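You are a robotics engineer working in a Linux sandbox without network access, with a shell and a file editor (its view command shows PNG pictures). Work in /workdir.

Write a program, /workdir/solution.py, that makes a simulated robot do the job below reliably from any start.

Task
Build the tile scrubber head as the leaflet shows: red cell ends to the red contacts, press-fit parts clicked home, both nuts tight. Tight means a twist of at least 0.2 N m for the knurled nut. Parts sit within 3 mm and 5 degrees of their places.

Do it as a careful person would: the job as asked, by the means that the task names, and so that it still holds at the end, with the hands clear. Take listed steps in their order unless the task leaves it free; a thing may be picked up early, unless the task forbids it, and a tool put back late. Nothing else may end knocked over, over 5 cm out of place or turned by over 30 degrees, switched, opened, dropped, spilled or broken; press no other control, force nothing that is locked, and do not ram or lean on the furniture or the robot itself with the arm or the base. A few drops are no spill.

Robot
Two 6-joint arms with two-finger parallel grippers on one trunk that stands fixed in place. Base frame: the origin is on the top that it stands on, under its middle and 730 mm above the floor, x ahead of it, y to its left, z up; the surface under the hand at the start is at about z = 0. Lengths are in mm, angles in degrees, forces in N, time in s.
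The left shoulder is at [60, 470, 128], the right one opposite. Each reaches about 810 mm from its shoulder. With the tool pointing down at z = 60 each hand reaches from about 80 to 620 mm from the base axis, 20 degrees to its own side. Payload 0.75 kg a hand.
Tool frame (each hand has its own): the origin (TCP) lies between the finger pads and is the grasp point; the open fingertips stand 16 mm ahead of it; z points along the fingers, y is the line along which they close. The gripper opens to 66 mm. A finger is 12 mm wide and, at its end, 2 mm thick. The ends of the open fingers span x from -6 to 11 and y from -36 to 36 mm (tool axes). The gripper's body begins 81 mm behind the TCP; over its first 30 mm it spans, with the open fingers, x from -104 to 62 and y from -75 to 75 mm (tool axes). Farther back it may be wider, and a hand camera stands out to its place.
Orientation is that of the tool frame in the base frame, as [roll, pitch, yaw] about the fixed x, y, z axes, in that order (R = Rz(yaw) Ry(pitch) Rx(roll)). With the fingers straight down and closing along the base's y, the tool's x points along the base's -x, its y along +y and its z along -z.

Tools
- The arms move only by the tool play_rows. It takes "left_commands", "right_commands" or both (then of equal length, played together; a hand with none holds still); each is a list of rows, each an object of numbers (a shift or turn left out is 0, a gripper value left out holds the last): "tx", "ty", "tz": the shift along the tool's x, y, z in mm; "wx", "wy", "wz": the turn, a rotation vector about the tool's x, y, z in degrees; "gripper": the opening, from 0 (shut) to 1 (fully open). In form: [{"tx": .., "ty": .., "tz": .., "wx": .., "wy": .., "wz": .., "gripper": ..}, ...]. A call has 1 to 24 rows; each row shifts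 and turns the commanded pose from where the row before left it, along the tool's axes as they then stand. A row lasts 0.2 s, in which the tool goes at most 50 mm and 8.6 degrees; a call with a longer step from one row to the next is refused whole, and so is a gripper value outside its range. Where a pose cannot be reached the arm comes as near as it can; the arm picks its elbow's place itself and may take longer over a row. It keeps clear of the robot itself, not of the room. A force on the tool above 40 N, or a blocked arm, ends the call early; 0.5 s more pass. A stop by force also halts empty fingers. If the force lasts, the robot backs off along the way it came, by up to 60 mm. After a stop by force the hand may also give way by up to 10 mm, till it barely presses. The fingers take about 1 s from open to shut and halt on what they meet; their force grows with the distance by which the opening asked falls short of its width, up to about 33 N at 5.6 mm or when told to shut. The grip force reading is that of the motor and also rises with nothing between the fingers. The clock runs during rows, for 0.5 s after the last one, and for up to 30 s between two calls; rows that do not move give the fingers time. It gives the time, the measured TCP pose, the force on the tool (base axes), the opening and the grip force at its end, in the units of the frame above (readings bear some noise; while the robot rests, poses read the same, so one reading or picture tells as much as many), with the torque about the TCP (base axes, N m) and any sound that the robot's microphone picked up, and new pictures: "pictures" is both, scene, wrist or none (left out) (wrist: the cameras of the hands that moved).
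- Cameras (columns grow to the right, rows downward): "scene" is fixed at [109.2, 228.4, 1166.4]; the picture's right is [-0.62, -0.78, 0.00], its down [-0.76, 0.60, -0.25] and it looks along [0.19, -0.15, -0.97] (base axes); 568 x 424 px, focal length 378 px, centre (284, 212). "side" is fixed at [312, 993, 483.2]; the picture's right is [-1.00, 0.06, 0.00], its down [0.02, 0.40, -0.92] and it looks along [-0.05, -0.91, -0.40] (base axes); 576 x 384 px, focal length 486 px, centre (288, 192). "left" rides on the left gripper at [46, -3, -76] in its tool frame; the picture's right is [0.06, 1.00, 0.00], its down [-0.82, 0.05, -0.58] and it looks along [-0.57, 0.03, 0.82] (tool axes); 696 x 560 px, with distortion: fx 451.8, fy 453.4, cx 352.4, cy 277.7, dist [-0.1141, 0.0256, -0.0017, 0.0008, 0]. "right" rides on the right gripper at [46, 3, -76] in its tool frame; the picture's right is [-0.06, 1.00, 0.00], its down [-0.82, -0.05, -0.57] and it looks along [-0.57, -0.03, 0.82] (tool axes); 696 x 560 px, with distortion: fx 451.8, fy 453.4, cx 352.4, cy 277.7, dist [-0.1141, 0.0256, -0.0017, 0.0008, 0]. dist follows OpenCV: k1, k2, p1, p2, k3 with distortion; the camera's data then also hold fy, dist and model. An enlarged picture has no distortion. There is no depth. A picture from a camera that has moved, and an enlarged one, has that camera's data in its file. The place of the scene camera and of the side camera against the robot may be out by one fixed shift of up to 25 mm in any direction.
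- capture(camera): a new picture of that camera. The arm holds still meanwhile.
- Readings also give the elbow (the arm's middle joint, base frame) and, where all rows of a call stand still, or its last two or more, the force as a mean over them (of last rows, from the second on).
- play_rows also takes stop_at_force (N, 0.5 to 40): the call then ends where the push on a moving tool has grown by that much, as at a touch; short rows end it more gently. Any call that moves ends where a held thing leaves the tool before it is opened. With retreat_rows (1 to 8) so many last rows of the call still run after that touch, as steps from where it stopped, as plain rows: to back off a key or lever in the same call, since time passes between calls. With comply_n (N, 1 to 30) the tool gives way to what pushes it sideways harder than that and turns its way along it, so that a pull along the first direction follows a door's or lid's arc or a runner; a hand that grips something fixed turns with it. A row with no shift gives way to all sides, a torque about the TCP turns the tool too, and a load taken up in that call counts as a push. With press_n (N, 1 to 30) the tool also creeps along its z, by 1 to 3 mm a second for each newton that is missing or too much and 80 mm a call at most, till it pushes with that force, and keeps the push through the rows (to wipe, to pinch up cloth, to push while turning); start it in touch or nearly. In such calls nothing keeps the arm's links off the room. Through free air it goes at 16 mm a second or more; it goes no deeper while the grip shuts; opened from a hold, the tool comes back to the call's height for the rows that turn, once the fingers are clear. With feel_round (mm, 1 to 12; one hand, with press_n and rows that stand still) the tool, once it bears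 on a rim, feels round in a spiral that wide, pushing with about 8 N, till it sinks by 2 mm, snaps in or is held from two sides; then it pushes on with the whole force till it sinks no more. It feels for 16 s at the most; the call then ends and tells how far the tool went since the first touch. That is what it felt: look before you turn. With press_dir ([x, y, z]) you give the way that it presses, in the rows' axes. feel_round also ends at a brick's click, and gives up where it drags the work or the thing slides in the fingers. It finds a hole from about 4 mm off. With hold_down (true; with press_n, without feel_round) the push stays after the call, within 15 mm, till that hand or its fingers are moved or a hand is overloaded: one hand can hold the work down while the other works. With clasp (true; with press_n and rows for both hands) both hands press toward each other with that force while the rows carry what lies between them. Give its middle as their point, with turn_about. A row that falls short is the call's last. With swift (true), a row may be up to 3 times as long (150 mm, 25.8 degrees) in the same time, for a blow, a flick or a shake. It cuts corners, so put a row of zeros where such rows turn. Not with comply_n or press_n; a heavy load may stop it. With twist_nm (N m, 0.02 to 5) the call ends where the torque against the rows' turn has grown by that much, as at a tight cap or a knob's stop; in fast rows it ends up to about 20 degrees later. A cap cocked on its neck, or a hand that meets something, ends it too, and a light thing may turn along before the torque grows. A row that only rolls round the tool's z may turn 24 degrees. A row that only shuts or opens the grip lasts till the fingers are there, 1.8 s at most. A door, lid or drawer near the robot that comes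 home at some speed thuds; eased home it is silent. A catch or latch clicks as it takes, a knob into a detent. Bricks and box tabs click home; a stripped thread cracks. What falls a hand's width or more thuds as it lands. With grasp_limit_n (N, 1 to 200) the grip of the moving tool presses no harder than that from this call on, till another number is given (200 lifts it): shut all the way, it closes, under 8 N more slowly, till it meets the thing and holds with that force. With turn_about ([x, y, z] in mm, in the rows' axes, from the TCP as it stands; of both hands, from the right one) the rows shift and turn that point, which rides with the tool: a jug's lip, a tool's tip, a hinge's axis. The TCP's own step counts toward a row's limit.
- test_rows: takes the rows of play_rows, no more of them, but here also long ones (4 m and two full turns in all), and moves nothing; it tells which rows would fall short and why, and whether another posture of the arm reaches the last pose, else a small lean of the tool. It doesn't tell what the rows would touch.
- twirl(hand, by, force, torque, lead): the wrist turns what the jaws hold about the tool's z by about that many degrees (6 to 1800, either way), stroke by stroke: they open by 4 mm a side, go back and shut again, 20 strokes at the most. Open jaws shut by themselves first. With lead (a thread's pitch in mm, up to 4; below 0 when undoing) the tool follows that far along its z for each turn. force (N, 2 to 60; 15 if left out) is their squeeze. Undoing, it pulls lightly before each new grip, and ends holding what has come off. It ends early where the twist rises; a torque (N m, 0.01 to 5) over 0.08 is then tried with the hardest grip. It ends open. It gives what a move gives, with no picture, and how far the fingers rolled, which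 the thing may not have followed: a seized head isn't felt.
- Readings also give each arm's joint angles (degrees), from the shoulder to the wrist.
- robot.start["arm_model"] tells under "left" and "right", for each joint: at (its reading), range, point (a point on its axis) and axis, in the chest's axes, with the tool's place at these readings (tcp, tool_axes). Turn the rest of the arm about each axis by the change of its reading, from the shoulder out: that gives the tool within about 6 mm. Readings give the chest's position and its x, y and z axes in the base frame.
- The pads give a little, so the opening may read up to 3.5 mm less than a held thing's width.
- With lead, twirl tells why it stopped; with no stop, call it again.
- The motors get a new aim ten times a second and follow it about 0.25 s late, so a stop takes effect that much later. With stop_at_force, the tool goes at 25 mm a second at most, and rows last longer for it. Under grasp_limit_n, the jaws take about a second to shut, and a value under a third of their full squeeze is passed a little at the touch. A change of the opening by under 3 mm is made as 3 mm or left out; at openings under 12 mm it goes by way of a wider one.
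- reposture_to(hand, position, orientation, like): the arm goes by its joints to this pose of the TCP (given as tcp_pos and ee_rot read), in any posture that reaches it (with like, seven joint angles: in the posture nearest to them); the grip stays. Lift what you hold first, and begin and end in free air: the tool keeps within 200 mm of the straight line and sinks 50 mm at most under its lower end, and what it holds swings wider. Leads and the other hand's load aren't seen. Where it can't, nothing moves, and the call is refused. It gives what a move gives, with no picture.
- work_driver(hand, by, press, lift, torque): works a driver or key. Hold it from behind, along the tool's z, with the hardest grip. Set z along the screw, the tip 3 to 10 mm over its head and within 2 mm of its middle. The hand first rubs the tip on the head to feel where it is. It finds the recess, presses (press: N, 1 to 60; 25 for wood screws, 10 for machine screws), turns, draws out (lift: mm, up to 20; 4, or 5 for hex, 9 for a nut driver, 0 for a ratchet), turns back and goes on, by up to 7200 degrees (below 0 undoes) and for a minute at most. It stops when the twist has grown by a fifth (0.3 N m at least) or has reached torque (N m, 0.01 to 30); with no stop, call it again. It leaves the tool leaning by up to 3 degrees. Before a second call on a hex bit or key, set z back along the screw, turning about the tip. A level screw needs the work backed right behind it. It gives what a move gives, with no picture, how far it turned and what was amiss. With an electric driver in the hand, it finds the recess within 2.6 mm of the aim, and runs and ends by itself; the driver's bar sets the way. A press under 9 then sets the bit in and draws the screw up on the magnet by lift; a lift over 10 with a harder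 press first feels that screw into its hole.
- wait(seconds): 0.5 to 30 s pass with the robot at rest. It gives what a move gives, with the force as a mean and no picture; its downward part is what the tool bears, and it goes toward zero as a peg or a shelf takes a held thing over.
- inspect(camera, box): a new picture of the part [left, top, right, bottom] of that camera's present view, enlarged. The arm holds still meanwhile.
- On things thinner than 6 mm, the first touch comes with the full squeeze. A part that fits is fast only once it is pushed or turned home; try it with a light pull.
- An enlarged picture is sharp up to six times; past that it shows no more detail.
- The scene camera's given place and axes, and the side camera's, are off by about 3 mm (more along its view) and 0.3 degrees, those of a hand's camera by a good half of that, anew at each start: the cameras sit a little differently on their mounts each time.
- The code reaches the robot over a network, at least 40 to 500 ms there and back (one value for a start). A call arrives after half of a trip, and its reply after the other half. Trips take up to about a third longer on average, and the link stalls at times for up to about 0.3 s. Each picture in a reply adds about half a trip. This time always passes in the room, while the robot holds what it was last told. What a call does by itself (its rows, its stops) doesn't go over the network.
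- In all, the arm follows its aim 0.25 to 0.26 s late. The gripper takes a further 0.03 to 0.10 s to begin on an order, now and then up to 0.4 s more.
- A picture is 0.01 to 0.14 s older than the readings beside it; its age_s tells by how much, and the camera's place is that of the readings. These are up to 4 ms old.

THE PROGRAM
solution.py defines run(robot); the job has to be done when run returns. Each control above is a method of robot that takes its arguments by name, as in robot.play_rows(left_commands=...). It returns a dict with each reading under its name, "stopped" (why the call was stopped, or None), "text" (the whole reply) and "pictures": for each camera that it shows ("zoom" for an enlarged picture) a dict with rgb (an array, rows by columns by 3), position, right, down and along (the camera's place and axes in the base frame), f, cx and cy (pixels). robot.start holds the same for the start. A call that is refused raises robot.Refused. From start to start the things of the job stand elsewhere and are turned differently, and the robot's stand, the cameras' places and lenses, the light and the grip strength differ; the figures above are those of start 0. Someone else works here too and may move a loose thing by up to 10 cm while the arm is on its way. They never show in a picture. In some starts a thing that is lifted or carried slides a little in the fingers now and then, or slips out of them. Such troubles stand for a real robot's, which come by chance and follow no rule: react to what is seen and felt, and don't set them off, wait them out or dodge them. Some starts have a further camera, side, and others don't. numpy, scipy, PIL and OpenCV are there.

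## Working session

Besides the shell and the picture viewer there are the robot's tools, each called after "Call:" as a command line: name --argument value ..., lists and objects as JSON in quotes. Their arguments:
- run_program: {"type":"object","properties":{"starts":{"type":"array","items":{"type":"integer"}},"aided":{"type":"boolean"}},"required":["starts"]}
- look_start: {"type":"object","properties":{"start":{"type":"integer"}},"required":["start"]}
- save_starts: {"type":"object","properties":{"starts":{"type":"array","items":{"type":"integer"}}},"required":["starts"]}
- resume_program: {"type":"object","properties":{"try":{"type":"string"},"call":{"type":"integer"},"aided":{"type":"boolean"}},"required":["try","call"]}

Start 0 reads:
time: 0.0
left_tcp_pos: [329.3, 131.5, 239.8]
left_ee_rot: [179.5, -0.4, 179.9]
left_contact_force: [0.7, -0.2, 0.1]
left_moment: [0.02, 0.01, 0.02]
left_gripper_width: 65.9
left_finger_force: 0.1
left_joint angles: [51.5, 15.5, 0.0, 67.1, 0.0, 98.0, 51.4]
left_elbow: [145.0, 362.0, 401.0]
right_tcp_pos: [318.8, -155.5, 239.6]
right_ee_rot: [-179.3, -0.4, -179.9]
right_contact_force: [-0.2, -0.8, -1.0]
right_moment: [0.02, -0.11, 0.02]
right_gripper_width: 65.9
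right_finger_force: 0.1
right_joint angles: [50.6, 10.1, 0.0, 74.9, -0.1, 95.8, 50.5]
right_elbow: [131.0, -384.0, 413.0]
chest position: [0.2, -0.1, 128.1]
chest axes: [[1.0, 0.0004, 0.0], [-0.0004, 1.0, 0.0], [0.0, 0.0, 1.0]]
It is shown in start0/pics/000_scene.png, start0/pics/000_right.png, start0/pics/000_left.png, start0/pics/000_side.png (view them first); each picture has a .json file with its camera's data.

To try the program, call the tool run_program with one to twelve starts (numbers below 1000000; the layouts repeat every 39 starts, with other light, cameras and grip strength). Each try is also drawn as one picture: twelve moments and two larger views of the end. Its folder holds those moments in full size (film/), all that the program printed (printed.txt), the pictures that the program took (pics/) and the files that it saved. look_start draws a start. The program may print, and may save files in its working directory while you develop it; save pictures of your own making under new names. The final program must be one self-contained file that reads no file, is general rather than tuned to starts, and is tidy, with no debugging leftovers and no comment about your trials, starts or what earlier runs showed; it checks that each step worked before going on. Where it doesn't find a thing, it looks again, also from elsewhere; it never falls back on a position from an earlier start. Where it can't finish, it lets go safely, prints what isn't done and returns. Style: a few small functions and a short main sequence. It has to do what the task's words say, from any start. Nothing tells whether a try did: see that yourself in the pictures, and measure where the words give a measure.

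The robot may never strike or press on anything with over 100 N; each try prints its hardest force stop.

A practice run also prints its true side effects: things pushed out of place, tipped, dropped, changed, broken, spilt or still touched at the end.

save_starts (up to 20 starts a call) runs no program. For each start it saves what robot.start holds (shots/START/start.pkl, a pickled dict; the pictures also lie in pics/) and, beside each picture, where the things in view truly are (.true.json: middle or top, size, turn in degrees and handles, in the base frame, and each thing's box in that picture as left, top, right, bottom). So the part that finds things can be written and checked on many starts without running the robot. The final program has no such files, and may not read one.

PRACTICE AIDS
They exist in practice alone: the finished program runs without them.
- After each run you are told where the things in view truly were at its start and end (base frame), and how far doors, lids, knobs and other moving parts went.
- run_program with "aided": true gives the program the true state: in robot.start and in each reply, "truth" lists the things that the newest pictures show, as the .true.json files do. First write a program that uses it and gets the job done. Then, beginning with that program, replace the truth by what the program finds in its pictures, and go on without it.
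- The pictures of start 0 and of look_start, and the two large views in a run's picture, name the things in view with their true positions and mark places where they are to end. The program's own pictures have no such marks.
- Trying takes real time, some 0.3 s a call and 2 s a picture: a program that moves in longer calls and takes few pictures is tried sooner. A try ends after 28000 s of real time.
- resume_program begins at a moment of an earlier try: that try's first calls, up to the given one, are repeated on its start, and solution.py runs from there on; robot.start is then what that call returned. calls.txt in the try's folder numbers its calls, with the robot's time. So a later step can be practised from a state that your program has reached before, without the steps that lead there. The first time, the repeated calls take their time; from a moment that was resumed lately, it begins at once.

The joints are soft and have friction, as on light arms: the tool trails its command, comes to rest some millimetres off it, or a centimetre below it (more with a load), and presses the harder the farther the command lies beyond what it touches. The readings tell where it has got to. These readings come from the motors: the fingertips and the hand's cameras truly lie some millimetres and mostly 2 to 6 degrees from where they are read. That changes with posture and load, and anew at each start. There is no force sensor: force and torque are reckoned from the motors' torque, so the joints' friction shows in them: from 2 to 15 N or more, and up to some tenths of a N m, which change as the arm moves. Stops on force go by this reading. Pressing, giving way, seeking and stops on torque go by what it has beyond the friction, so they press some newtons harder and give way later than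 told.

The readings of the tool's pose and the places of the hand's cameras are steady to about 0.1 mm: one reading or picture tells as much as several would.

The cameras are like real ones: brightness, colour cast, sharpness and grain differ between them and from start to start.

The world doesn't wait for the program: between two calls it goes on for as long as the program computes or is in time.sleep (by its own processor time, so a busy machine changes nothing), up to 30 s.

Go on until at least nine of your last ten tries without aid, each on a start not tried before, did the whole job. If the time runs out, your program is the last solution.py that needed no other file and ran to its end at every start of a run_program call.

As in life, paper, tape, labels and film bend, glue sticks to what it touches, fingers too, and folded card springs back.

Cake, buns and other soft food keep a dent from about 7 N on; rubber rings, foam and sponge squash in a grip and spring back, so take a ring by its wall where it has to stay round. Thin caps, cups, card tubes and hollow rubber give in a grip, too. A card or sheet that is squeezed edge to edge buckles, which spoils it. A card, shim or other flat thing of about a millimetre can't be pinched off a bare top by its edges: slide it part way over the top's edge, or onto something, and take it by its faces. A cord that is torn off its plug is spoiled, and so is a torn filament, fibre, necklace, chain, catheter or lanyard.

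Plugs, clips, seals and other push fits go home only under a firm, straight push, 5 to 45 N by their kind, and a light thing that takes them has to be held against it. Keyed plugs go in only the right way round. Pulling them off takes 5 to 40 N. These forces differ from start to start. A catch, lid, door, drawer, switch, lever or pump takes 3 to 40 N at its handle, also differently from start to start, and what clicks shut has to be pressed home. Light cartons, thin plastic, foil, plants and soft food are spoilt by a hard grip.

```bash
cd /workdir; ls -laR . | head -60; nproc; free -g; python3 -V
```

```text
.:
total 16
drwxr-xr-x  4 agent agent 4096 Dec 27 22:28 .
drwxr-xr-x 22 root  root  4096 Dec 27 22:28 ..
drwxr-xr-x  2 agent agent 4096 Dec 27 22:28 pics
drwxr-xr-x  3 agent agent 4096 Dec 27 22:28 start0

./pics:
total 8
drwxr-xr-x 2 agent agent 4096 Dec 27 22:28 .
drwxr-xr-x 4 agent agent 4096 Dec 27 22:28 ..

./start0:
total 12
drwxr-xr-x 3 agent agent 4096 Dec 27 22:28 .
drwxr-xr-x 4 agent agent 4096 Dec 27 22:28 ..
drwxr-xr-x 2 agent agent 4096 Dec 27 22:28 pics

./start0/pics:
total 1784
drwxr-xr-x 2 agent agent   4096 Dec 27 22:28 .
drwxr-xr-x 3 agent agent   4096 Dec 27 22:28 ..
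-rw-r--r-- 1 agent agent    273 Jan  1  1970 000_left.json
-rw-r--r-- 1 agent agent 560816 Jan  1  1970 000_left.png
-rw-r--r-- 1 agent agent    277 Jan  1  1970 000_right.json
-rw-r--r-- 1 agent agent 484412 Jan  1  1970 000_right.png
-rw-r--r-- 1 agent agent    196 Jan  1  1970 000_scene.json
-rw-r--r-- 1 agent agent 384359 Jan  1  1970 000_scene.png
-rw-r--r-- 1 agent agent    193 Jan  1  1970 000_side.json
-rw-r--r-- 1 agent agent 365883 Jan  1  1970 000_side.png
2
               total        used        free      shared  buff/cache   available
Mem:               3           0           3           0           0           3
Swap:              0           0           0
Python 3.13.15
```

View /workdir/start0/pics/000_scene.png

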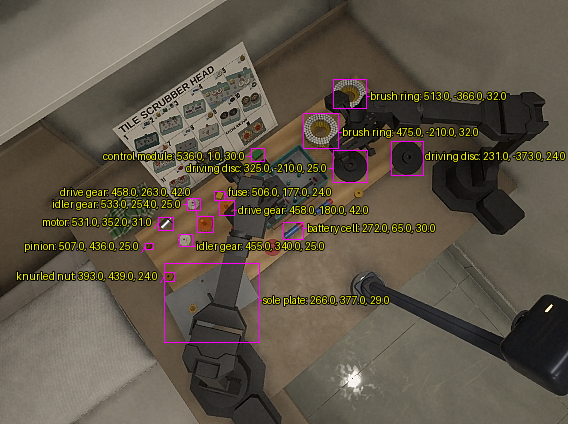

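View /workdir/start0/pics/000_right.png

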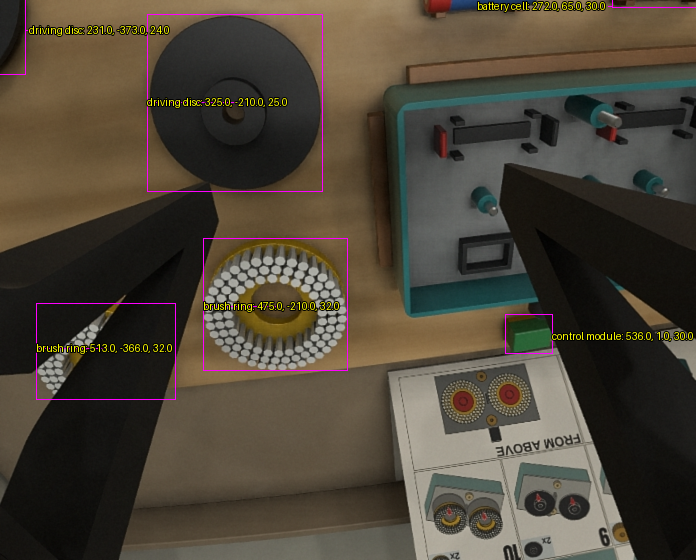

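View /workdir/start0/pics/000_left.png

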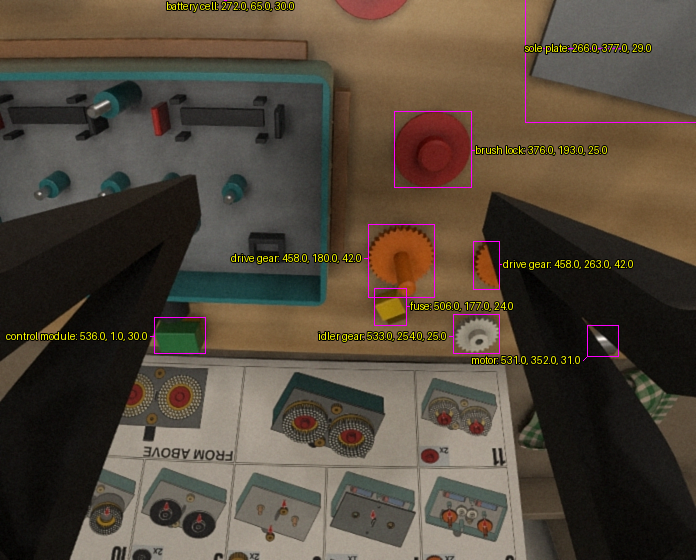

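View /workdir/start0/pics/000_side.png

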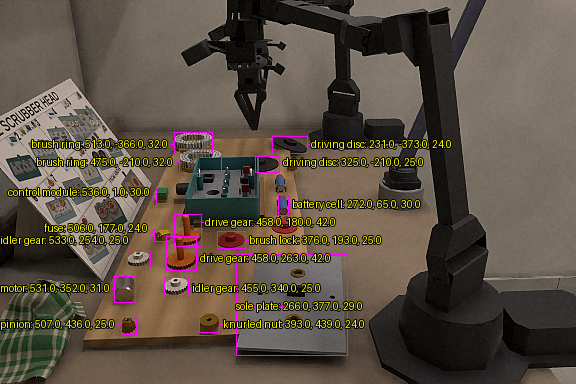

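Call:
save_starts --starts '[0,1,2,3,4,5,6,7,8,9,10,11,12,13,14,15,16,17,18,19]'

```text
shots/0: start.pkl, pics/000_scene.true.json, pics/000_right.true.json, pics/000_left.true.json, pics/000_side.true.json
shots/1: start.pkl, pics/000_scene.true.json, pics/000_right.true.json, pics/000_left.true.json, pics/000_side.true.json
shots/2: start.pkl, pics/000_scene.true.json, pics/000_right.true.json, pics/000_left.true.json, pics/000_side.true.json
shots/3: start.pkl, pics/000_scene.true.json, pics/000_right.true.json, pics/000_left.true.json, pics/000_side.true.json
shots/4: start.pkl, pics/000_scene.true.json, pics/000_right.true.json, pics/000_left.true.json, pics/000_side.true.json
shots/5: start.pkl, pics/000_scene.true.json, pics/000_right.true.json, pics/000_left.true.json, pics/000_side.true.json
shots/6: start.pkl, pics/000_scene.true.json, pics/000_right.true.json, pics/000_left.true.json, pics/000_side.true.json
shots/7: start.pkl, pics/000_scene.true.json, pics/000_right.true.json, pics/000_left.true.json, pics/000_side.true.json
shots/8: start.pkl, pics/000_scene.true.json, pics/000_right.true.json, pics/000_left.true.json, pics/000_side.true.json
shots/9: start.pkl, pics/000_scene.true.json, pics/000_right.true.json, pics/000_left.true.json, pics/000_side.true.json
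shots/10: start.pkl, pics/000_scene.true.json, pics/000_right.true.json, pics/000_left.true.json, pics/000_side.true.json
shots/11: start.pkl, pics/000_scene.true.json, pics/000_right.true.json, pics/000_left.true.json, pics/000_side.true.json
shots/12: start.pkl, pics/000_scene.true.json, pics/000_right.true.json, pics/000_left.true.json, pics/000_side.true.json
shots/13: start.pkl, pics/000_scene.true.json, pics/000_right.true.json, pics/000_left.true.json, pics/000_side.true.json
shots/14: start.pkl, pics/000_scene.true.json, pics/000_right.true.json, pics/000_left.true.json, pics/000_side.true.json
shots/15: start.pkl, pics/000_scene.true.json, pics/000_right.true.json, pics/000_left.true.json, pics/000_side.true.json
shots/16: start.pkl, pics/000_scene.true.json, pics/000_right.true.json, pics/000_left.true.json, pics/000_side.true.json
shots/17: start.pkl, pics/000_scene.true.json, pics/000_right.true.json, pics/000_left.true.json, pics/000_side.true.json
shots/18: start.pkl, pics/000_scene.true.json, pics/000_right.true.json, pics/000_left.true.json, pics/000_side.true.json
shots/19: start.pkl, pics/000_scene.true.json, pics/000_right.true.json, pics/000_left.true.json, pics/000_side.true.json
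```

```bash
cd /workdir; cat start0/pics/*.json; ls shots shots/0 shots/0/pics; pip list 2>/dev/null
```

```text
{"position": [283.9, 127.0, 315.9], "right": [-0.0583, 0.9982, 0.0086], "down": [0.8208, 0.043, 0.5696], "along": [0.5683, 0.0403, -0.8219], "f": 451.8, "cx": 352.4, "cy": 277.7, "fy": 453.4, "dist": [-0.1141, 0.0256, -0.0017, 0.0008, 0], "model": "radial", "age_s": 0.029}{"position": [273.4, -150.9, 316.5], "right": [0.0591, 0.9982, -0.0121], "down": [0.8208, -0.0416, 0.5696], "along": [0.5681, -0.0436, -0.8217], "f": 451.8, "cx": 352.4, "cy": 277.7, "fy": 453.4, "dist": [-0.1141, 0.0256, -0.0017, 0.0008, 0], "model": "radial", "age_s": 0.037}{"position": [109.2, 228.4, 1166.4], "right": [-0.6208, -0.784, 0.0], "down": [-0.7598, 0.6017, -0.2463], "along": [0.1931, -0.1529, -0.9692], "f": 377.5, "cx": 284.0, "cy": 212.0, "age_s": 0.025}{"position": [312.0, 993.0, 483.2], "right": [-0.9985, 0.055, 0.0], "down": [0.0221, 0.4014, -0.9156], "along": [-0.0503, -0.9142, -0.402], "f": 485.8, "cx": 288.0, "cy": 192.0, "age_s": 0.043}shots:
0
1
10
11
12
13
14
15
16
17
18
19
2
3
4
5
6
7
8
9

shots/0:
pics
start.pkl

shots/0/pics:
000_left.json
000_left.png
000_left.true.json
000_right.json
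000_right.png
000_right.true.json
000_scene.json
000_scene.png
000_scene.true.json
000_side.json
000_side.png
000_side.true.json
```

```bash
cd /workdir; for f in shots/0/pics/*.true.json; do echo $f; cat $f; echo; done; python3 -c "
import pickle
d=pickle.load(open('shots/0/start.pkl','rb'))
for k,v in d.items():
    if k=='pictures':
        for c,p in v.items(): print(c,{a:(b.shape if a=='rgb' else b) for a,b in p.items()})
    else: print(k,':',v)
"; python3 -c "
import numpy,scipy,cv2,PIL;print(numpy.__version__,scipy.__version__,cv2.__version__,PIL.__version__)
import importlib
for m in ['torch','sklearn','matplotlib','numba','skimage','mujoco']:
    try: importlib.import_module(m); print(m,'ok')
    except Exception as e: print(m,'no')
"; which gcc g++ cc
```

```text
shots/0/pics/000_left.true.json
{"time_s": 0.0, "things": [{"name": "sole plate", "centre": [266.0, 377.0, 29.0], "size": [240.0, 146.0, 23.0], "yaw": 83.0, "tilt": 0, "foot_top_z": [17.0, 40.0], "box": [525, -24, 718, 122]}, {"name": "idler gear", "centre": [455.0, 340.0, 25.0], "size": [35.0, 35.0, 15.0], "yaw": -90.0, "tilt": 0, "foot_top_z": [17.0, 32.0]}, {"name": "drive gear", "centre": [458.0, 180.0, 42.0], "size": [47.0, 47.0, 50.0], "yaw": -90.0, "tilt": 0, "foot_top_z": [17.0, 67.0], "box": [368, 224, 434, 297]}, {"name": "driving disc", "centre": [325.0, -210.0, 25.0], "size": [109.0, 109.0, 16.0], "yaw": -90.0, "tilt": 0, "foot_top_z": [17.0, 33.0]}, {"name": "brush ring", "centre": [475.0, -210.0, 32.0], "size": [109.0, 109.0, 29.0], "yaw": -90.0, "tilt": 0, "foot_top_z": [17.0, 46.0]}, {"name": "idler gear", "centre": [533.0, 254.0, 25.0], "size": [35.0, 35.0, 15.0], "yaw": 176.0, "tilt": 0, "foot_top_z": [17.0, 32.0], "box": [453, 314, 499, 353]}, {"name": "drive gear", "centre": [458.0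, 263.0, 42.0], "size": [47.0, 47.0, 50.0], "yaw": -90.0, "tilt": 0, "foot_top_z": [17.0, 67.0], "box": [473, 241, 499, 289]}, {"name": "driving disc", "centre": [231.0, -373.0, 24.0], "size": [109.0, 109.0, 16.0], "yaw": -7.0, "tilt": 18, "foot_top_z": [-2.0, 50.0]}, {"name": "brush ring", "centre": [513.0, -366.0, 32.0], "size": [109.0, 109.0, 29.0], "yaw": 145.0, "tilt": 0, "foot_top_z": [17.0, 46.0]}, {"name": "motor", "centre": [531.0, 352.0, 31.0], "size": [28.0, 28.0, 45.0], "yaw": -170.0, "tilt": 90, "foot_top_z": [14.0, 47.0], "box": [587, 325, 618, 356]}, {"name": "pinion", "centre": [507.0, 436.0, 25.0], "size": [17.0, 17.0, 16.0], "yaw": -136.0, "tilt": 0, "foot_top_z": [17.0, 33.0]}, {"name": "control module", "centre": [536.0, 1.0, 30.0], "size": [34.0, 22.0, 26.0], "yaw": 92.0, "tilt": 0, "foot_top_z": [17.0, 43.0], "box": [154, 317, 205, 353]}, {"name": "fuse", "centre": [506.0, 177.0, 24.0], "size": [20.0, 14.0, 26.0], "yaw": -62.0, "tilt": 90, "foot_top_z": [17.0, 31.0], "box": [374, 288, 406, 325]}, {"name": "battery cell", "centre": [272.0, 65.0, 30.0], "size": [65.0, 18.0, 18.0], "yaw": -90.0, "tilt": 5, "foot_top_z": [20.0, 40.0], "box": [166, -28, 287, -11]}, {"name": "knurled nut", "centre": [393.0, 439.0, 24.0], "size": [26.0, 26.0, 14.0], "yaw": 100.0, "tilt": 0, "foot_top_z": [17.0, 31.0]}, {"name": "brush lock", "centre": [376.0, 193.0, 25.0], "size": [52.0, 52.0, 16.0], "yaw": -137.0, "tilt": 0, "foot_top_z": [17.0, 33.0], "box": [394, 111, 471, 187]}]}
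shots/0/pics/000_right.true.json
{"time_s": 0.0, "things": [{"name": "sole plate", "centre": [266.0, 377.0, 29.0], "size": [240.0, 146.0, 23.0], "yaw": 83.0, "tilt": 0, "foot_top_z": [17.0, 40.0]}, {"name": "idler gear", "centre": [455.0, 340.0, 25.0], "size": [35.0, 35.0, 15.0], "yaw": -90.0, "tilt": 0, "foot_top_z": [17.0, 32.0]}, {"name": "drive gear", "centre": [458.0, 180.0, 42.0], "size": [47.0, 47.0, 50.0], "yaw": -90.0, "tilt": 0, "foot_top_z": [17.0, 67.0]}, {"name": "driving disc", "centre": [325.0, -210.0, 25.0], "size": [109.0, 109.0, 16.0], "yaw": -90.0, "tilt": 0, "foot_top_z": [17.0, 33.0], "box": [147, 14, 322, 191]}, {"name": "brush ring", "centre": [475.0, -210.0, 32.0], "size": [109.0, 109.0, 29.0], "yaw": -90.0, "tilt": 0, "foot_top_z": [17.0, 46.0], "box": [203, 238, 347, 370]}, {"name": "idler gear", "centre": [533.0, 254.0, 25.0], "size": [35.0, 35.0, 15.0], "yaw": 176.0, "tilt": 0, "foot_top_z": [17.0, 32.0]}, {"name": "drive gear", "centre": [458.0, 263.0, 42.0], "size": [47.0, 47.0, 50.0], "yaw": -90.0, "tilt": 0, "foot_top_z": [17.0, 67.0]}, {"name": "driving disc", "centre": [231.0, -373.0, 24.0], "size": [109.0, 109.0, 16.0], "yaw": -7.0, "tilt": 18, "foot_top_z": [-2.0, 50.0], "box": [-9, -14, 25, 74]}, {"name": "brush ring", "centre": [513.0, -366.0, 32.0], "size": [109.0, 109.0, 29.0], "yaw": 145.0, "tilt": 0, "foot_top_z": [17.0, 46.0], "box": [36, 303, 175, 399]}, {"name": "motor", "centre": [531.0, 352.0, 31.0], "size": [28.0, 28.0, 45.0], "yaw": -170.0, "tilt": 90, "foot_top_z": [14.0, 47.0]}, {"name": "pinion", "centre": [507.0, 436.0, 25.0], "size": [17.0, 17.0, 16.0], "yaw": -136.0, "tilt": 0, "foot_top_z": [17.0, 33.0]}, {"name": "control module", "centre": [536.0, 1.0, 30.0], "size": [34.0, 22.0, 26.0], "yaw": 92.0, "tilt": 0, "foot_top_z":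 [17.0, 43.0], "box": [505, 314, 552, 353]}, {"name": "fuse", "centre": [506.0, 177.0, 24.0], "size": [20.0, 14.0, 26.0], "yaw": -62.0, "tilt": 90, "foot_top_z": [17.0, 31.0]}, {"name": "battery cell", "centre": [272.0, 65.0, 30.0], "size": [65.0, 18.0, 18.0], "yaw": -90.0, "tilt": 5, "foot_top_z": [20.0, 40.0], "box": [612, -19, 711, 7]}, {"name": "knurled nut", "centre": [393.0, 439.0, 24.0], "size": [26.0, 26.0, 14.0], "yaw": 100.0, "tilt": 0, "foot_top_z": [17.0, 31.0]}, {"name": "brush lock", "centre": [376.0, 193.0, 25.0], "size": [52.0, 52.0, 16.0], "yaw": -137.0, "tilt": 0, "foot_top_z": [17.0, 33.0]}]}
shots/0/pics/000_scene.true.json
{"time_s": 0.0, "things": [{"name": "sole plate", "centre": [266.0, 377.0, 29.0], "size": [240.0, 146.0, 23.0], "yaw": 83.0, "tilt": 0, "foot_top_z": [17.0, 40.0], "box": [164, 263, 259, 342]}, {"name": "idler gear", "centre": [455.0, 340.0, 25.0], "size": [35.0, 35.0, 15.0], "yaw": -90.0, "tilt": 0, "foot_top_z": [17.0, 32.0], "box": [179, 234, 192, 246]}, {"name": "drive gear", "centre": [458.0, 180.0, 42.0], "size": [47.0, 47.0, 50.0], "yaw": -90.0, "tilt": 0, "foot_top_z": [17.0, 67.0], "box": [219, 200, 234, 215]}, {"name": "driving disc", "centre": [325.0, -210.0, 25.0], "size": [109.0, 109.0, 16.0], "yaw": -90.0, "tilt": 0, "foot_top_z": [17.0, 33.0], "box": [333, 150, 367, 182]}, {"name": "brush ring", "centre": [475.0, -210.0, 32.0], "size": [109.0, 109.0, 29.0], "yaw": -90.0, "tilt": 0, "foot_top_z": [17.0, 46.0], "box": [303, 113, 338, 148]}, {"name": "idler gear", "centre": [533.0, 254.0, 25.0], "size": [35.0, 35.0, 15.0], "yaw": 176.0, "tilt": 0, "foot_top_z": [17.0, 32.0], "box": [187, 198, 200, 210]}, {"name": "drive gear", "centre": [458.0, 263.0, 42.0], "size": [47.0, 47.0, 50.0], "yaw": -90.0, "tilt": 0, "foot_top_z":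 [17.0, 67.0], "box": [197, 216, 213, 232]}, {"name": "driving disc", "centre": [231.0, -373.0, 24.0], "size": [109.0, 109.0, 16.0], "yaw": -7.0, "tilt": 18, "foot_top_z": [-2.0, 50.0], "box": [391, 141, 423, 175]}, {"name": "brush ring", "centre": [513.0, -366.0, 32.0], "size": [109.0, 109.0, 29.0], "yaw": 145.0, "tilt": 0, "foot_top_z": [17.0, 46.0], "box": [333, 79, 366, 108]}, {"name": "motor", "centre": [531.0, 352.0, 31.0], "size": [28.0, 28.0, 45.0], "yaw": -170.0, "tilt": 90, "foot_top_z": [14.0, 47.0], "box": [158, 217, 173, 230]}, {"name": "pinion", "centre": [507.0, 436.0, 25.0], "size": [17.0, 17.0, 16.0], "yaw": -136.0, "tilt": 0, "foot_top_z": [17.0, 33.0], "box": [145, 243, 153, 249]}, {"name": "control module", "centre": [536.0, 1.0, 30.0], "size": [34.0, 22.0, 26.0], "yaw": 92.0, "tilt": 0, "foot_top_z": [17.0, 43.0], "box": [251, 148, 264, 161]}, {"name": "fuse", "centre": [506.0, 177.0, 24.0], "size": [20.0, 14.0, 26.0], "yaw": -62.0, "tilt": 90, "foot_top_z": [17.0, 31.0], "box": [214, 191, 224, 200]}, {"name": "battery cell", "centre": [272.0, 65.0, 30.0], "size": [65.0, 18.0, 18.0], "yaw": -90.0, "tilt": 5, "foot_top_z": [20.0, 40.0], "box": [283, 222, 303, 239]}, {"name": "knurled nut", "centre": [393.0, 439.0, 24.0], "size": [26.0, 26.0, 14.0], "yaw": 100.0, "tilt": 0, "foot_top_z": [17.0, 31.0], "box": [164, 272, 174, 281]}, {"name": "brush lock", "centre": [376.0, 193.0, 25.0], "size": [52.0, 52.0, 16.0], "yaw": -137.0, "tilt": 0, "foot_top_z": [17.0, 33.0]}]}
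shots/0/pics/000_side.true.json
{"time_s": 0.0, "things": [{"name": "sole plate", "centre": [266.0, 377.0, 29.0], "size": [240.0, 146.0, 23.0], "yaw": 83.0, "tilt": 0, "foot_top_z": [17.0, 40.0], "box": [236, 254, 347, 355]}, {"name": "idler gear", "centre": [455.0, 340.0, 25.0], "size": [35.0, 35.0, 15.0], "yaw": -90.0, "tilt": 0, "foot_top_z": [17.0, 32.0], "box": [164, 277, 188, 295]}, {"name": "drive gear", "centre": [458.0, 180.0, 42.0], "size": [47.0, 47.0, 50.0], "yaw": -90.0, "tilt": 0, "foot_top_z": [17.0, 67.0], "box": [174, 214, 201, 246]}, {"name": "driving disc", "centre": [325.0, -210.0, 25.0], "size": [109.0, 109.0, 16.0], "yaw": -90.0, "tilt": 0, "foot_top_z": [17.0, 33.0], "box": [255, 156, 279, 172]}, {"name": "brush ring", "centre": [475.0, -210.0, 32.0], "size": [109.0, 109.0, 29.0], "yaw": -90.0, "tilt": 0, "foot_top_z": [17.0, 46.0], "box": [179, 149, 221, 173]}, {"name": "idler gear", "centre": [533.0, 254.0, 25.0], "size": [35.0, 35.0, 15.0], "yaw": 176.0, "tilt": 0, "foot_top_z": [17.0, 32.0], "box": [127, 251, 150, 267]}, {"name": "drive gear", "centre": [458.0, 263.0, 42.0], "size": [47.0, 47.0, 50.0], "yaw": -90.0, "tilt": 0, "foot_top_z": [17.0, 67.0], "box": [166, 236, 196, 270]}, {"name": "driving disc", "centre": [231.0, -373.0, 24.0], "size": [109.0, 109.0, 16.0], "yaw": -7.0, "tilt": 18, "foot_top_z": [-2.0, 50.0], "box": [272, 136, 307, 153]}, {"name": "brush ring", "centre": [513.0, -366.0, 32.0], "size": [109.0, 109.0, 29.0], "yaw": 145.0, "tilt": 0, "foot_top_z": [17.0, 46.0], "box": [174, 132, 212, 153]}, {"name": "motor", "centre": [531.0, 352.0, 31.0], "size": [28.0, 28.0, 45.0], "yaw": -170.0, "tilt": 90, "foot_top_z": [14.0, 47.0], "box": [114, 276, 135, 302]}, {"name": "pinion", "centre": [507.0, 436.0, 25.0], "size": [17.0, 17.0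, 16.0], "yaw": -136.0, "tilt": 0, "foot_top_z": [17.0, 33.0], "box": [121, 317, 136, 334]}, {"name": "control module", "centre": [536.0, 1.0, 30.0], "size": [34.0, 22.0, 26.0], "yaw": 92.0, "tilt": 0, "foot_top_z": [17.0, 43.0], "box": [156, 187, 169, 203]}, {"name": "fuse", "centre": [506.0, 177.0, 24.0], "size": [20.0, 14.0, 26.0], "yaw": -62.0, "tilt": 90, "foot_top_z": [17.0, 31.0], "box": [154, 229, 171, 241]}, {"name": "battery cell", "centre": [272.0, 65.0, 30.0], "size": [65.0, 18.0, 18.0], "yaw": -90.0, "tilt": 5, "foot_top_z": [20.0, 40.0], "box": [278, 195, 288, 215]}, {"name": "knurled nut", "centre": [393.0, 439.0, 24.0], "size": [26.0, 26.0, 14.0], "yaw": 100.0, "tilt": 0, "foot_top_z": [17.0, 31.0], "box": [199, 313, 219, 332]}, {"name": "brush lock", "centre": [376.0, 193.0, 25.0], "size": [52.0, 52.0, 16.0], "yaw": -137.0, "tilt": 0, "foot_top_z": [17.0, 33.0], "box": [217, 231, 245, 248]}]}
stopped : None
text : time: 0.0
left_tcp_pos: [329.3, 131.5, 239.8]
left_ee_rot: [179.5, -0.4, 179.9]
left_contact_force: [0.7, -0.2, 0.1]
left_moment: [0.02, 0.01, 0.02]
left_gripper_width: 65.9
left_finger_force: 0.1
left_joint angles: [51.5, 15.5, 0.0, 67.1, 0.0, 98.0, 51.4]
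left_elbow: [145.0, 362.0, 401.0]
right_tcp_pos: [318.8, -155.5, 239.6]
right_ee_rot: [-179.3, -0.4, -179.9]
right_contact_force: [-0.2, -0.8, -1.0]
right_moment: [0.02, -0.11, 0.02]
right_gripper_width: 65.9
right_finger_force: 0.1
right_joint angles: [50.6, 10.1, 0.0, 74.9, -0.1, 95.8, 50.5]
right_elbow: [131.0, -384.0, 413.0]
chest position: [0.2, -0.1, 128.1]
chest axes: [[1.0, 0.0004, 0.0], [-0.0004, 1.0, 0.0], [0.0, 0.0, 1.0]]
time : 0.0
left_tcp_pos : [329.3, 131.5, 239.8]
left_ee_rot : [179.5, -0.4, 179.9]
left_contact_force : [0.7, -0.2, 0.1]
left_moment : [0.02, 0.01, 0.02]
left_gripper_width : 65.9
left_finger_force : 0.1
left_joint angles : [51.5, 15.5, 0.0, 67.1, 0.0, 98.0, 51.4]
left_elbow : [145.0, 362.0, 401.0]
right_tcp_pos : [318.8, -155.5, 239.6]
right_ee_rot : [-179.3, -0.4, -179.9]
right_contact_force : [-0.2, -0.8, -1.0]
right_moment : [0.02, -0.11, 0.02]
right_gripper_width : 65.9
right_finger_force : 0.1
right_joint angles : [50.6, 10.1, 0.0, 74.9, -0.1, 95.8, 50.5]
right_elbow : [131.0, -384.0, 413.0]
chest position : [0.2, -0.1, 128.1]
chest axes : [[1.0, 0.0004, 0.0], [-0.0004, 1.0, 0.0], [0.0, 0.0, 1.0]]
scene {'position': array([ 109.2,  228.4, 1166.4]), 'right': array([-0.6208, -0.784 ,  0.    ]), 'down': array([-0.7598,  0.6017, -0.2463]), 'along': array([ 0.1931, -0.1529, -0.9692]), 'f': 377.5, 'cx': 284.0, 'cy': 212.0, 'age_s': 0.025, 'rgb': (424, 568, 3)}
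right {'position': array([ 273.4, -150.9,  316.5]), 'right': array([ 0.0591,  0.9982, -0.0121]), 'down': array([ 0.8208, -0.0416,  0.5696]), 'along': array([ 0.5681, -0.0436, -0.8217]), 'f': 451.8, 'cx': 352.4, 'cy': 277.7, 'fy': 453.4, 'dist': array([-0.1141,  0.0256, -0.0017,  0.0008,  0.    ]), 'model': 'radial', 'age_s': 0.037, 'rgb': (560, 696, 3)}
left {'position': array([283.9, 127. , 315.9]), 'right': array([-0.0583,  0.9982,  0.0086]), 'down': array([0.8208, 0.043 , 0.5696]), 'along': array([ 0.5683,  0.0403, -0.8219]), 'f': 451.8, 'cx': 352.4, 'cy': 277.7, 'fy': 453.4, 'dist': array([-0.1141,  0.0256, -0.0017,  0.0008,  0.    ]), 'model': 'radial', 'age_s': 0.029, 'rgb': (560, 696, 3)}
side {'position': array([312. , 993. , 483.2]), 'right': array([-0.9985,  0.055 ,  0.    ]), 'down': array([ 0.0221,  0.4014, -0.9156]), 'along': array([-0.0503, -0.9142, -0.402 ]), 'f': 485.8, 'cx': 288.0, 'cy': 192.0, 'age_s': 0.043, 'rgb': (384, 576, 3)}
arm_model : {'left': {'at': [51.55, 15.52, 0.0, 67.13, 0.03, 98.01, 51.42], 'range': [[-175.0, 175.0], [-104.0, 70.0], [0.0, 0.0], [2.0, 178.0], [-175.0, 175.0], [-105.0, 126.0], [-175.0, 175.0]], 'point': [[60.0, 470.0, -48.0], [60.0, 470.0, 0.0], [60.0, 470.0, 0.0], [145.6, 362.2, 273.2], [268.9, 206.9, 298.8], [330.6, 129.2, 311.6], [329.8, 130.1, 206.8]], 'axis': [[0.0, 0.0, -1.0], [0.7831, 0.6219, 0.0], [0.0, 0.0, 0.0], [0.7831, 0.6219, 0.0], [-0.6168, 0.7767, -0.1279], [0.7832, 0.6218, -0.0005], [0.0075, -0.0086, 0.9999]], 'slides': [False, False, False, False, False, False, False], 'tcp': [329.2, 130.9, 111.8], 'tool_axes': [[-1.0, 0.0015, 0.0068], [0.0015, 1.0, 0.0086], [-0.0067, 0.0086, -0.9999]]}, 'right': {'at': [50.61, 10.06, 0.0, 74.91, -0.07, 95.82, 50.53], 'range': [[-175.0, 175.0], [-104.0, 70.0], [0.0, 0.0], [2.0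, 178.0], [-175.0, 175.0], [-105.0, 126.0], [-175.0, 175.0]], 'point': [[60.0, -470.0, -48.0], [60.0, -470.0, 0.0], [60.0, -470.0, 0.0], [130.5, -384.2, 285.0], [256.9, -230.2, 302.6], [320.1, -153.2, 311.3], [319.3, -154.4, 206.6]], 'axis': [[0.0, 0.0, 1.0], [-0.7728, 0.6346, 0.0], [0.0, 0.0, 0.0], [-0.7728, 0.6346, 0.0], [0.6322, 0.7699, 0.0877], [-0.7728, 0.6347, -0.0012], [-0.0078, -0.0114, -0.9999]], 'slides': [False, False, False, False, False, False, False], 'tcp': [318.6, -155.5, 111.6], 'tool_axes': [[-1.0, -0.0005, 0.0071], [-0.0006, 0.9999, -0.0114], [-0.007, -0.0114, -0.9999]]}}
2.3.5 1.16.1 4.12.0 12.3.0
torch no
sklearn no
matplotlib no
numba no
skimage no
mujoco okwhich: no gcc in (/usr/local/sbin:/usr/local/bin:/usr/sbin:/usr/bin:/sbin:/bin)
which: no g++ in (/usr/local/sbin:/usr/local/bin:/usr/sbin:/usr/bin:/sbin:/bin)
which: no cc in (/usr/local/sbin:/usr/local/bin:/usr/sbin:/usr/bin:/sbin:/bin)
```

Call:
look_start --start 1

```text
time: 0.0
left_tcp_pos: [286.4, 47.7, 278.9]
left_ee_rot: [179.4, -0.3, 180.0]
left_contact_force: [-0.3, 1.2, 0.3]
left_moment: [0.01, -0.04, 0.02]
left_gripper_width: 66.1
left_finger_force: 0.1
left_joint angles: [61.8, 32.4, 0.0, 32.1, 0.0, 116.3, 61.7]
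left_elbow: [160.0, 284.0, 348.9]
right_tcp_pos: [298.3, -191.9, 308.7]
right_ee_rot: [-179.6, -0.3, -179.9]
right_contact_force: [0.4, -0.3, -0.5]
right_moment: [0.03, 0.04, -0.01]
right_gripper_width: 66.1
right_finger_force: 0.1
right_joint angles: [49.4, 4.0, 0.0, 69.5, 0.0, 107.0, 49.2]
right_elbow: [112.0, -408.8, 423.0]
chest position: [-0.1, 0.1, 128.1]
chest axes: [[1.0, 0.0004, 0.0], [-0.0004, 1.0, 0.0], [0.0, 0.0, 1.0]]
pictures: runs/002_start1/pics/000_scene.png, runs/002_start1/pics/000_right.png, runs/002_start1/pics/000_left.png, runs/002_start1/pics/000_side.png
```

View /workdir/runs/002_start1/pics/000_scene.png

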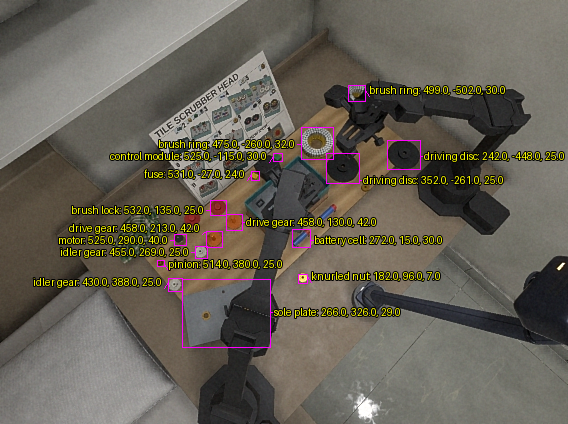

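View /workdir/runs/002_start1/pics/000_side.png

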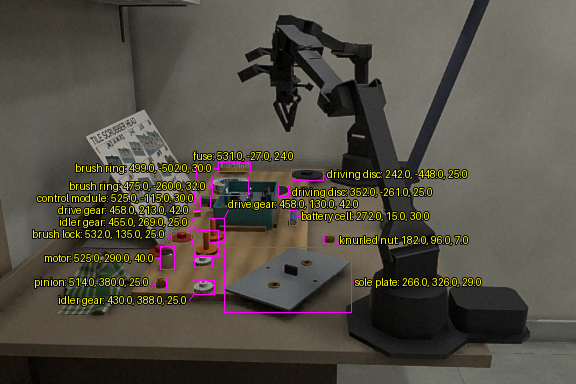

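```bash
cd /workdir; mkdir -p tmp; cat > tmp/mont.py <<'E'
import pickle,cv2,numpy as np,sys
ims=[]
for s in range(20):
    d=pickle.load(open(f'shots/{s}/start.pkl','rb'))
    p=d['pictures']
    print(s,list(p), np.round(p['scene']['position']),p['scene']['f'],p['scene']['rgb'].shape, p['left']['rgb'].shape,p['left']['f'], d['left_tcp_pos'],d['right_tcp_pos'],d['chest position'])
    im=cv2.resize(p['scene']['rgb'],(568,424))[:,:,::-1].copy()
    cv2.putText(im,str(s),(5,25),0,1,(0,255,255),2)
    ims.append(im)
for k in range(0,18,9):
    cv2.imwrite(f'tmp/m{k}.png',np.vstack([np.hstack(ims[k+3*i:k+3*i+3]) for i in range(3)]))
E
python3 tmp/mont.py
```

```text
0 ['scene', 'right', 'left', 'side'] [ 109.  228. 1166.] 377.5 (424, 568, 3) (560, 696, 3) 451.8 [329.3, 131.5, 239.8] [318.8, -155.5, 239.6] [0.2, -0.1, 128.1]
1 ['scene', 'right', 'left', 'side'] [  77.  279. 1140.] 368.0 (424, 568, 3) (560, 696, 3) 451.8 [286.4, 47.7, 278.9] [298.3, -191.9, 308.7] [-0.1, 0.1, 128.1]
2 ['scene', 'right', 'left', 'side'] [ 228.  -46. 1205.] 475.7 (424, 568, 3) (560, 696, 3) 451.8 [335.8, 112.7, 239.0] [325.6, -139.2, 239.3] [-0.1, -0.1, 127.8]
3 ['scene', 'right', 'left', 'side'] [  79.  157. 1143.] 435.8 (424, 568, 3) (560, 696, 3) 451.8 [331.3, 127.2, 272.9] [292.2, -200.6, 295.0] [0.0, -0.0, 128.0]
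4 ['scene', 'right', 'left', 'side'] [  90. -107. 1183.] 464.5 (424, 568, 3) (560, 696, 3) 451.8 [327.0, 138.1, 240.0] [320.0, -152.2, 269.7] [-0.0, 0.1, 128.0]
5 ['scene', 'right', 'left', 'side'] [ 136.   52. 1122.] 540.8 (424, 568, 3) (560, 696, 3) 451.8 [282.0, 69.3, 271.3] [297.9, -192.4, 274.4] [0.0, 0.0, 128.0]
6 ['scene', 'right', 'left', 'side'] [  78.   86. 1206.] 504.1 (424, 568, 3) (560, 696, 3) 451.8 [332.1, 124.0, 239.3] [289.9, -204.9, 299.4] [-0.1, 0.3, 128.0]
7 ['scene', 'right', 'left', 'side'] [  95. -286. 1129.] 468.0 (424, 568, 3) (560, 696, 3) 451.8 [350.3, 51.1, 238.3] [304.1, -181.8, 302.1] [0.0, -0.1, 127.9]
8 ['scene', 'right', 'left', 'side'] [ -52.  391. 1420.] 542.2 (424, 568, 3) (560, 696, 3) 451.8 [348.4, 64.8, 238.5] [297.2, -192.6, 277.5] [0.0, 0.1, 127.8]
9 ['scene', 'right', 'left', 'side'] [  47.  180. 1140.] 582.5 (424, 568, 3) (560, 696, 3) 451.8 [279.7, 78.7, 276.9] [317.8, -157.0, 239.7] [-0.1, -0.2, 127.9]
10 ['scene', 'right', 'left', 'side'] [-153.  161. 1456.] 582.5 (424, 568, 3) (560, 696, 3) 451.8 [348.4, 64.9, 238.3] [294.3, -198.0, 288.1] [-0.0, -0.1, 128.1]
11 ['scene', 'right', 'left', 'side'] [-151.   10. 1456.] 582.5 (424, 568, 3) (560, 696, 3) 451.8 [336.9, 110.0, 261.3] [298.2, -192.0, 293.1] [0.0, 0.1, 128.0]
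12 ['scene', 'right', 'left', 'side'] [  35.    4. 1129.] 541.1 (424, 568, 3) (560, 696, 3) 451.8 [283.5, 64.7, 277.5] [289.0, -204.2, 282.3] [0.1, -0.1, 128.0]
13 ['scene', 'right', 'left', 'side'] [ 545. -327. 1113.] 374.8 (424, 568, 3) (560, 696, 3) 451.8 [350.9, 50.8, 238.7] [352.1, -225.9, 240.4] [-0.1, 0.1, 127.9]
14 ['scene', 'right', 'left', 'side'] [ -19.  189. 1470.] 582.5 (424, 568, 3) (560, 696, 3) 451.8 [335.7, 113.4, 239.5] [320.9, -150.0, 240.0] [-0.0, -0.1, 128.1]
15 ['scene', 'right', 'left', 'side'] [ 578.  -95. 1506.] 535.4 (424, 568, 3) (560, 696, 3) 451.8 [332.9, 121.7, 239.5] [304.9, -180.2, 240.2] [-0.1, 0.2, 128.1]
16 ['scene', 'right', 'left', 'side'] [   4.   94. 1164.] 509.7 (424, 568, 3) (560, 696, 3) 451.8 [336.7, 110.4, 239.0] [316.5, -158.7, 240.0] [0.0, 0.1, 128.2]
17 ['scene', 'right', 'left', 'side'] [  80.  161. 1112.] 433.6 (424, 568, 3) (560, 696, 3) 451.8 [335.1, 115.8, 239.9] [303.2, -183.2, 240.2] [-0.0, 0.0, 128.2]
18 ['scene', 'right', 'left', 'side'] [ -30.  330. 1473.] 549.2 (424, 568, 3) (560, 696, 3) 451.8 [345.1, 80.8, 238.5] [299.8, -188.9, 296.0] [-0.0, -0.1, 128.1]
19 ['scene', 'right', 'left', 'side'] [  86.  260. 1145.] 414.6 (424, 568, 3) (560, 696, 3) 451.8 [332.5, 122.7, 238.8] [306.6, -177.3, 267.1] [-0.0, -0.0, 127.8]
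```

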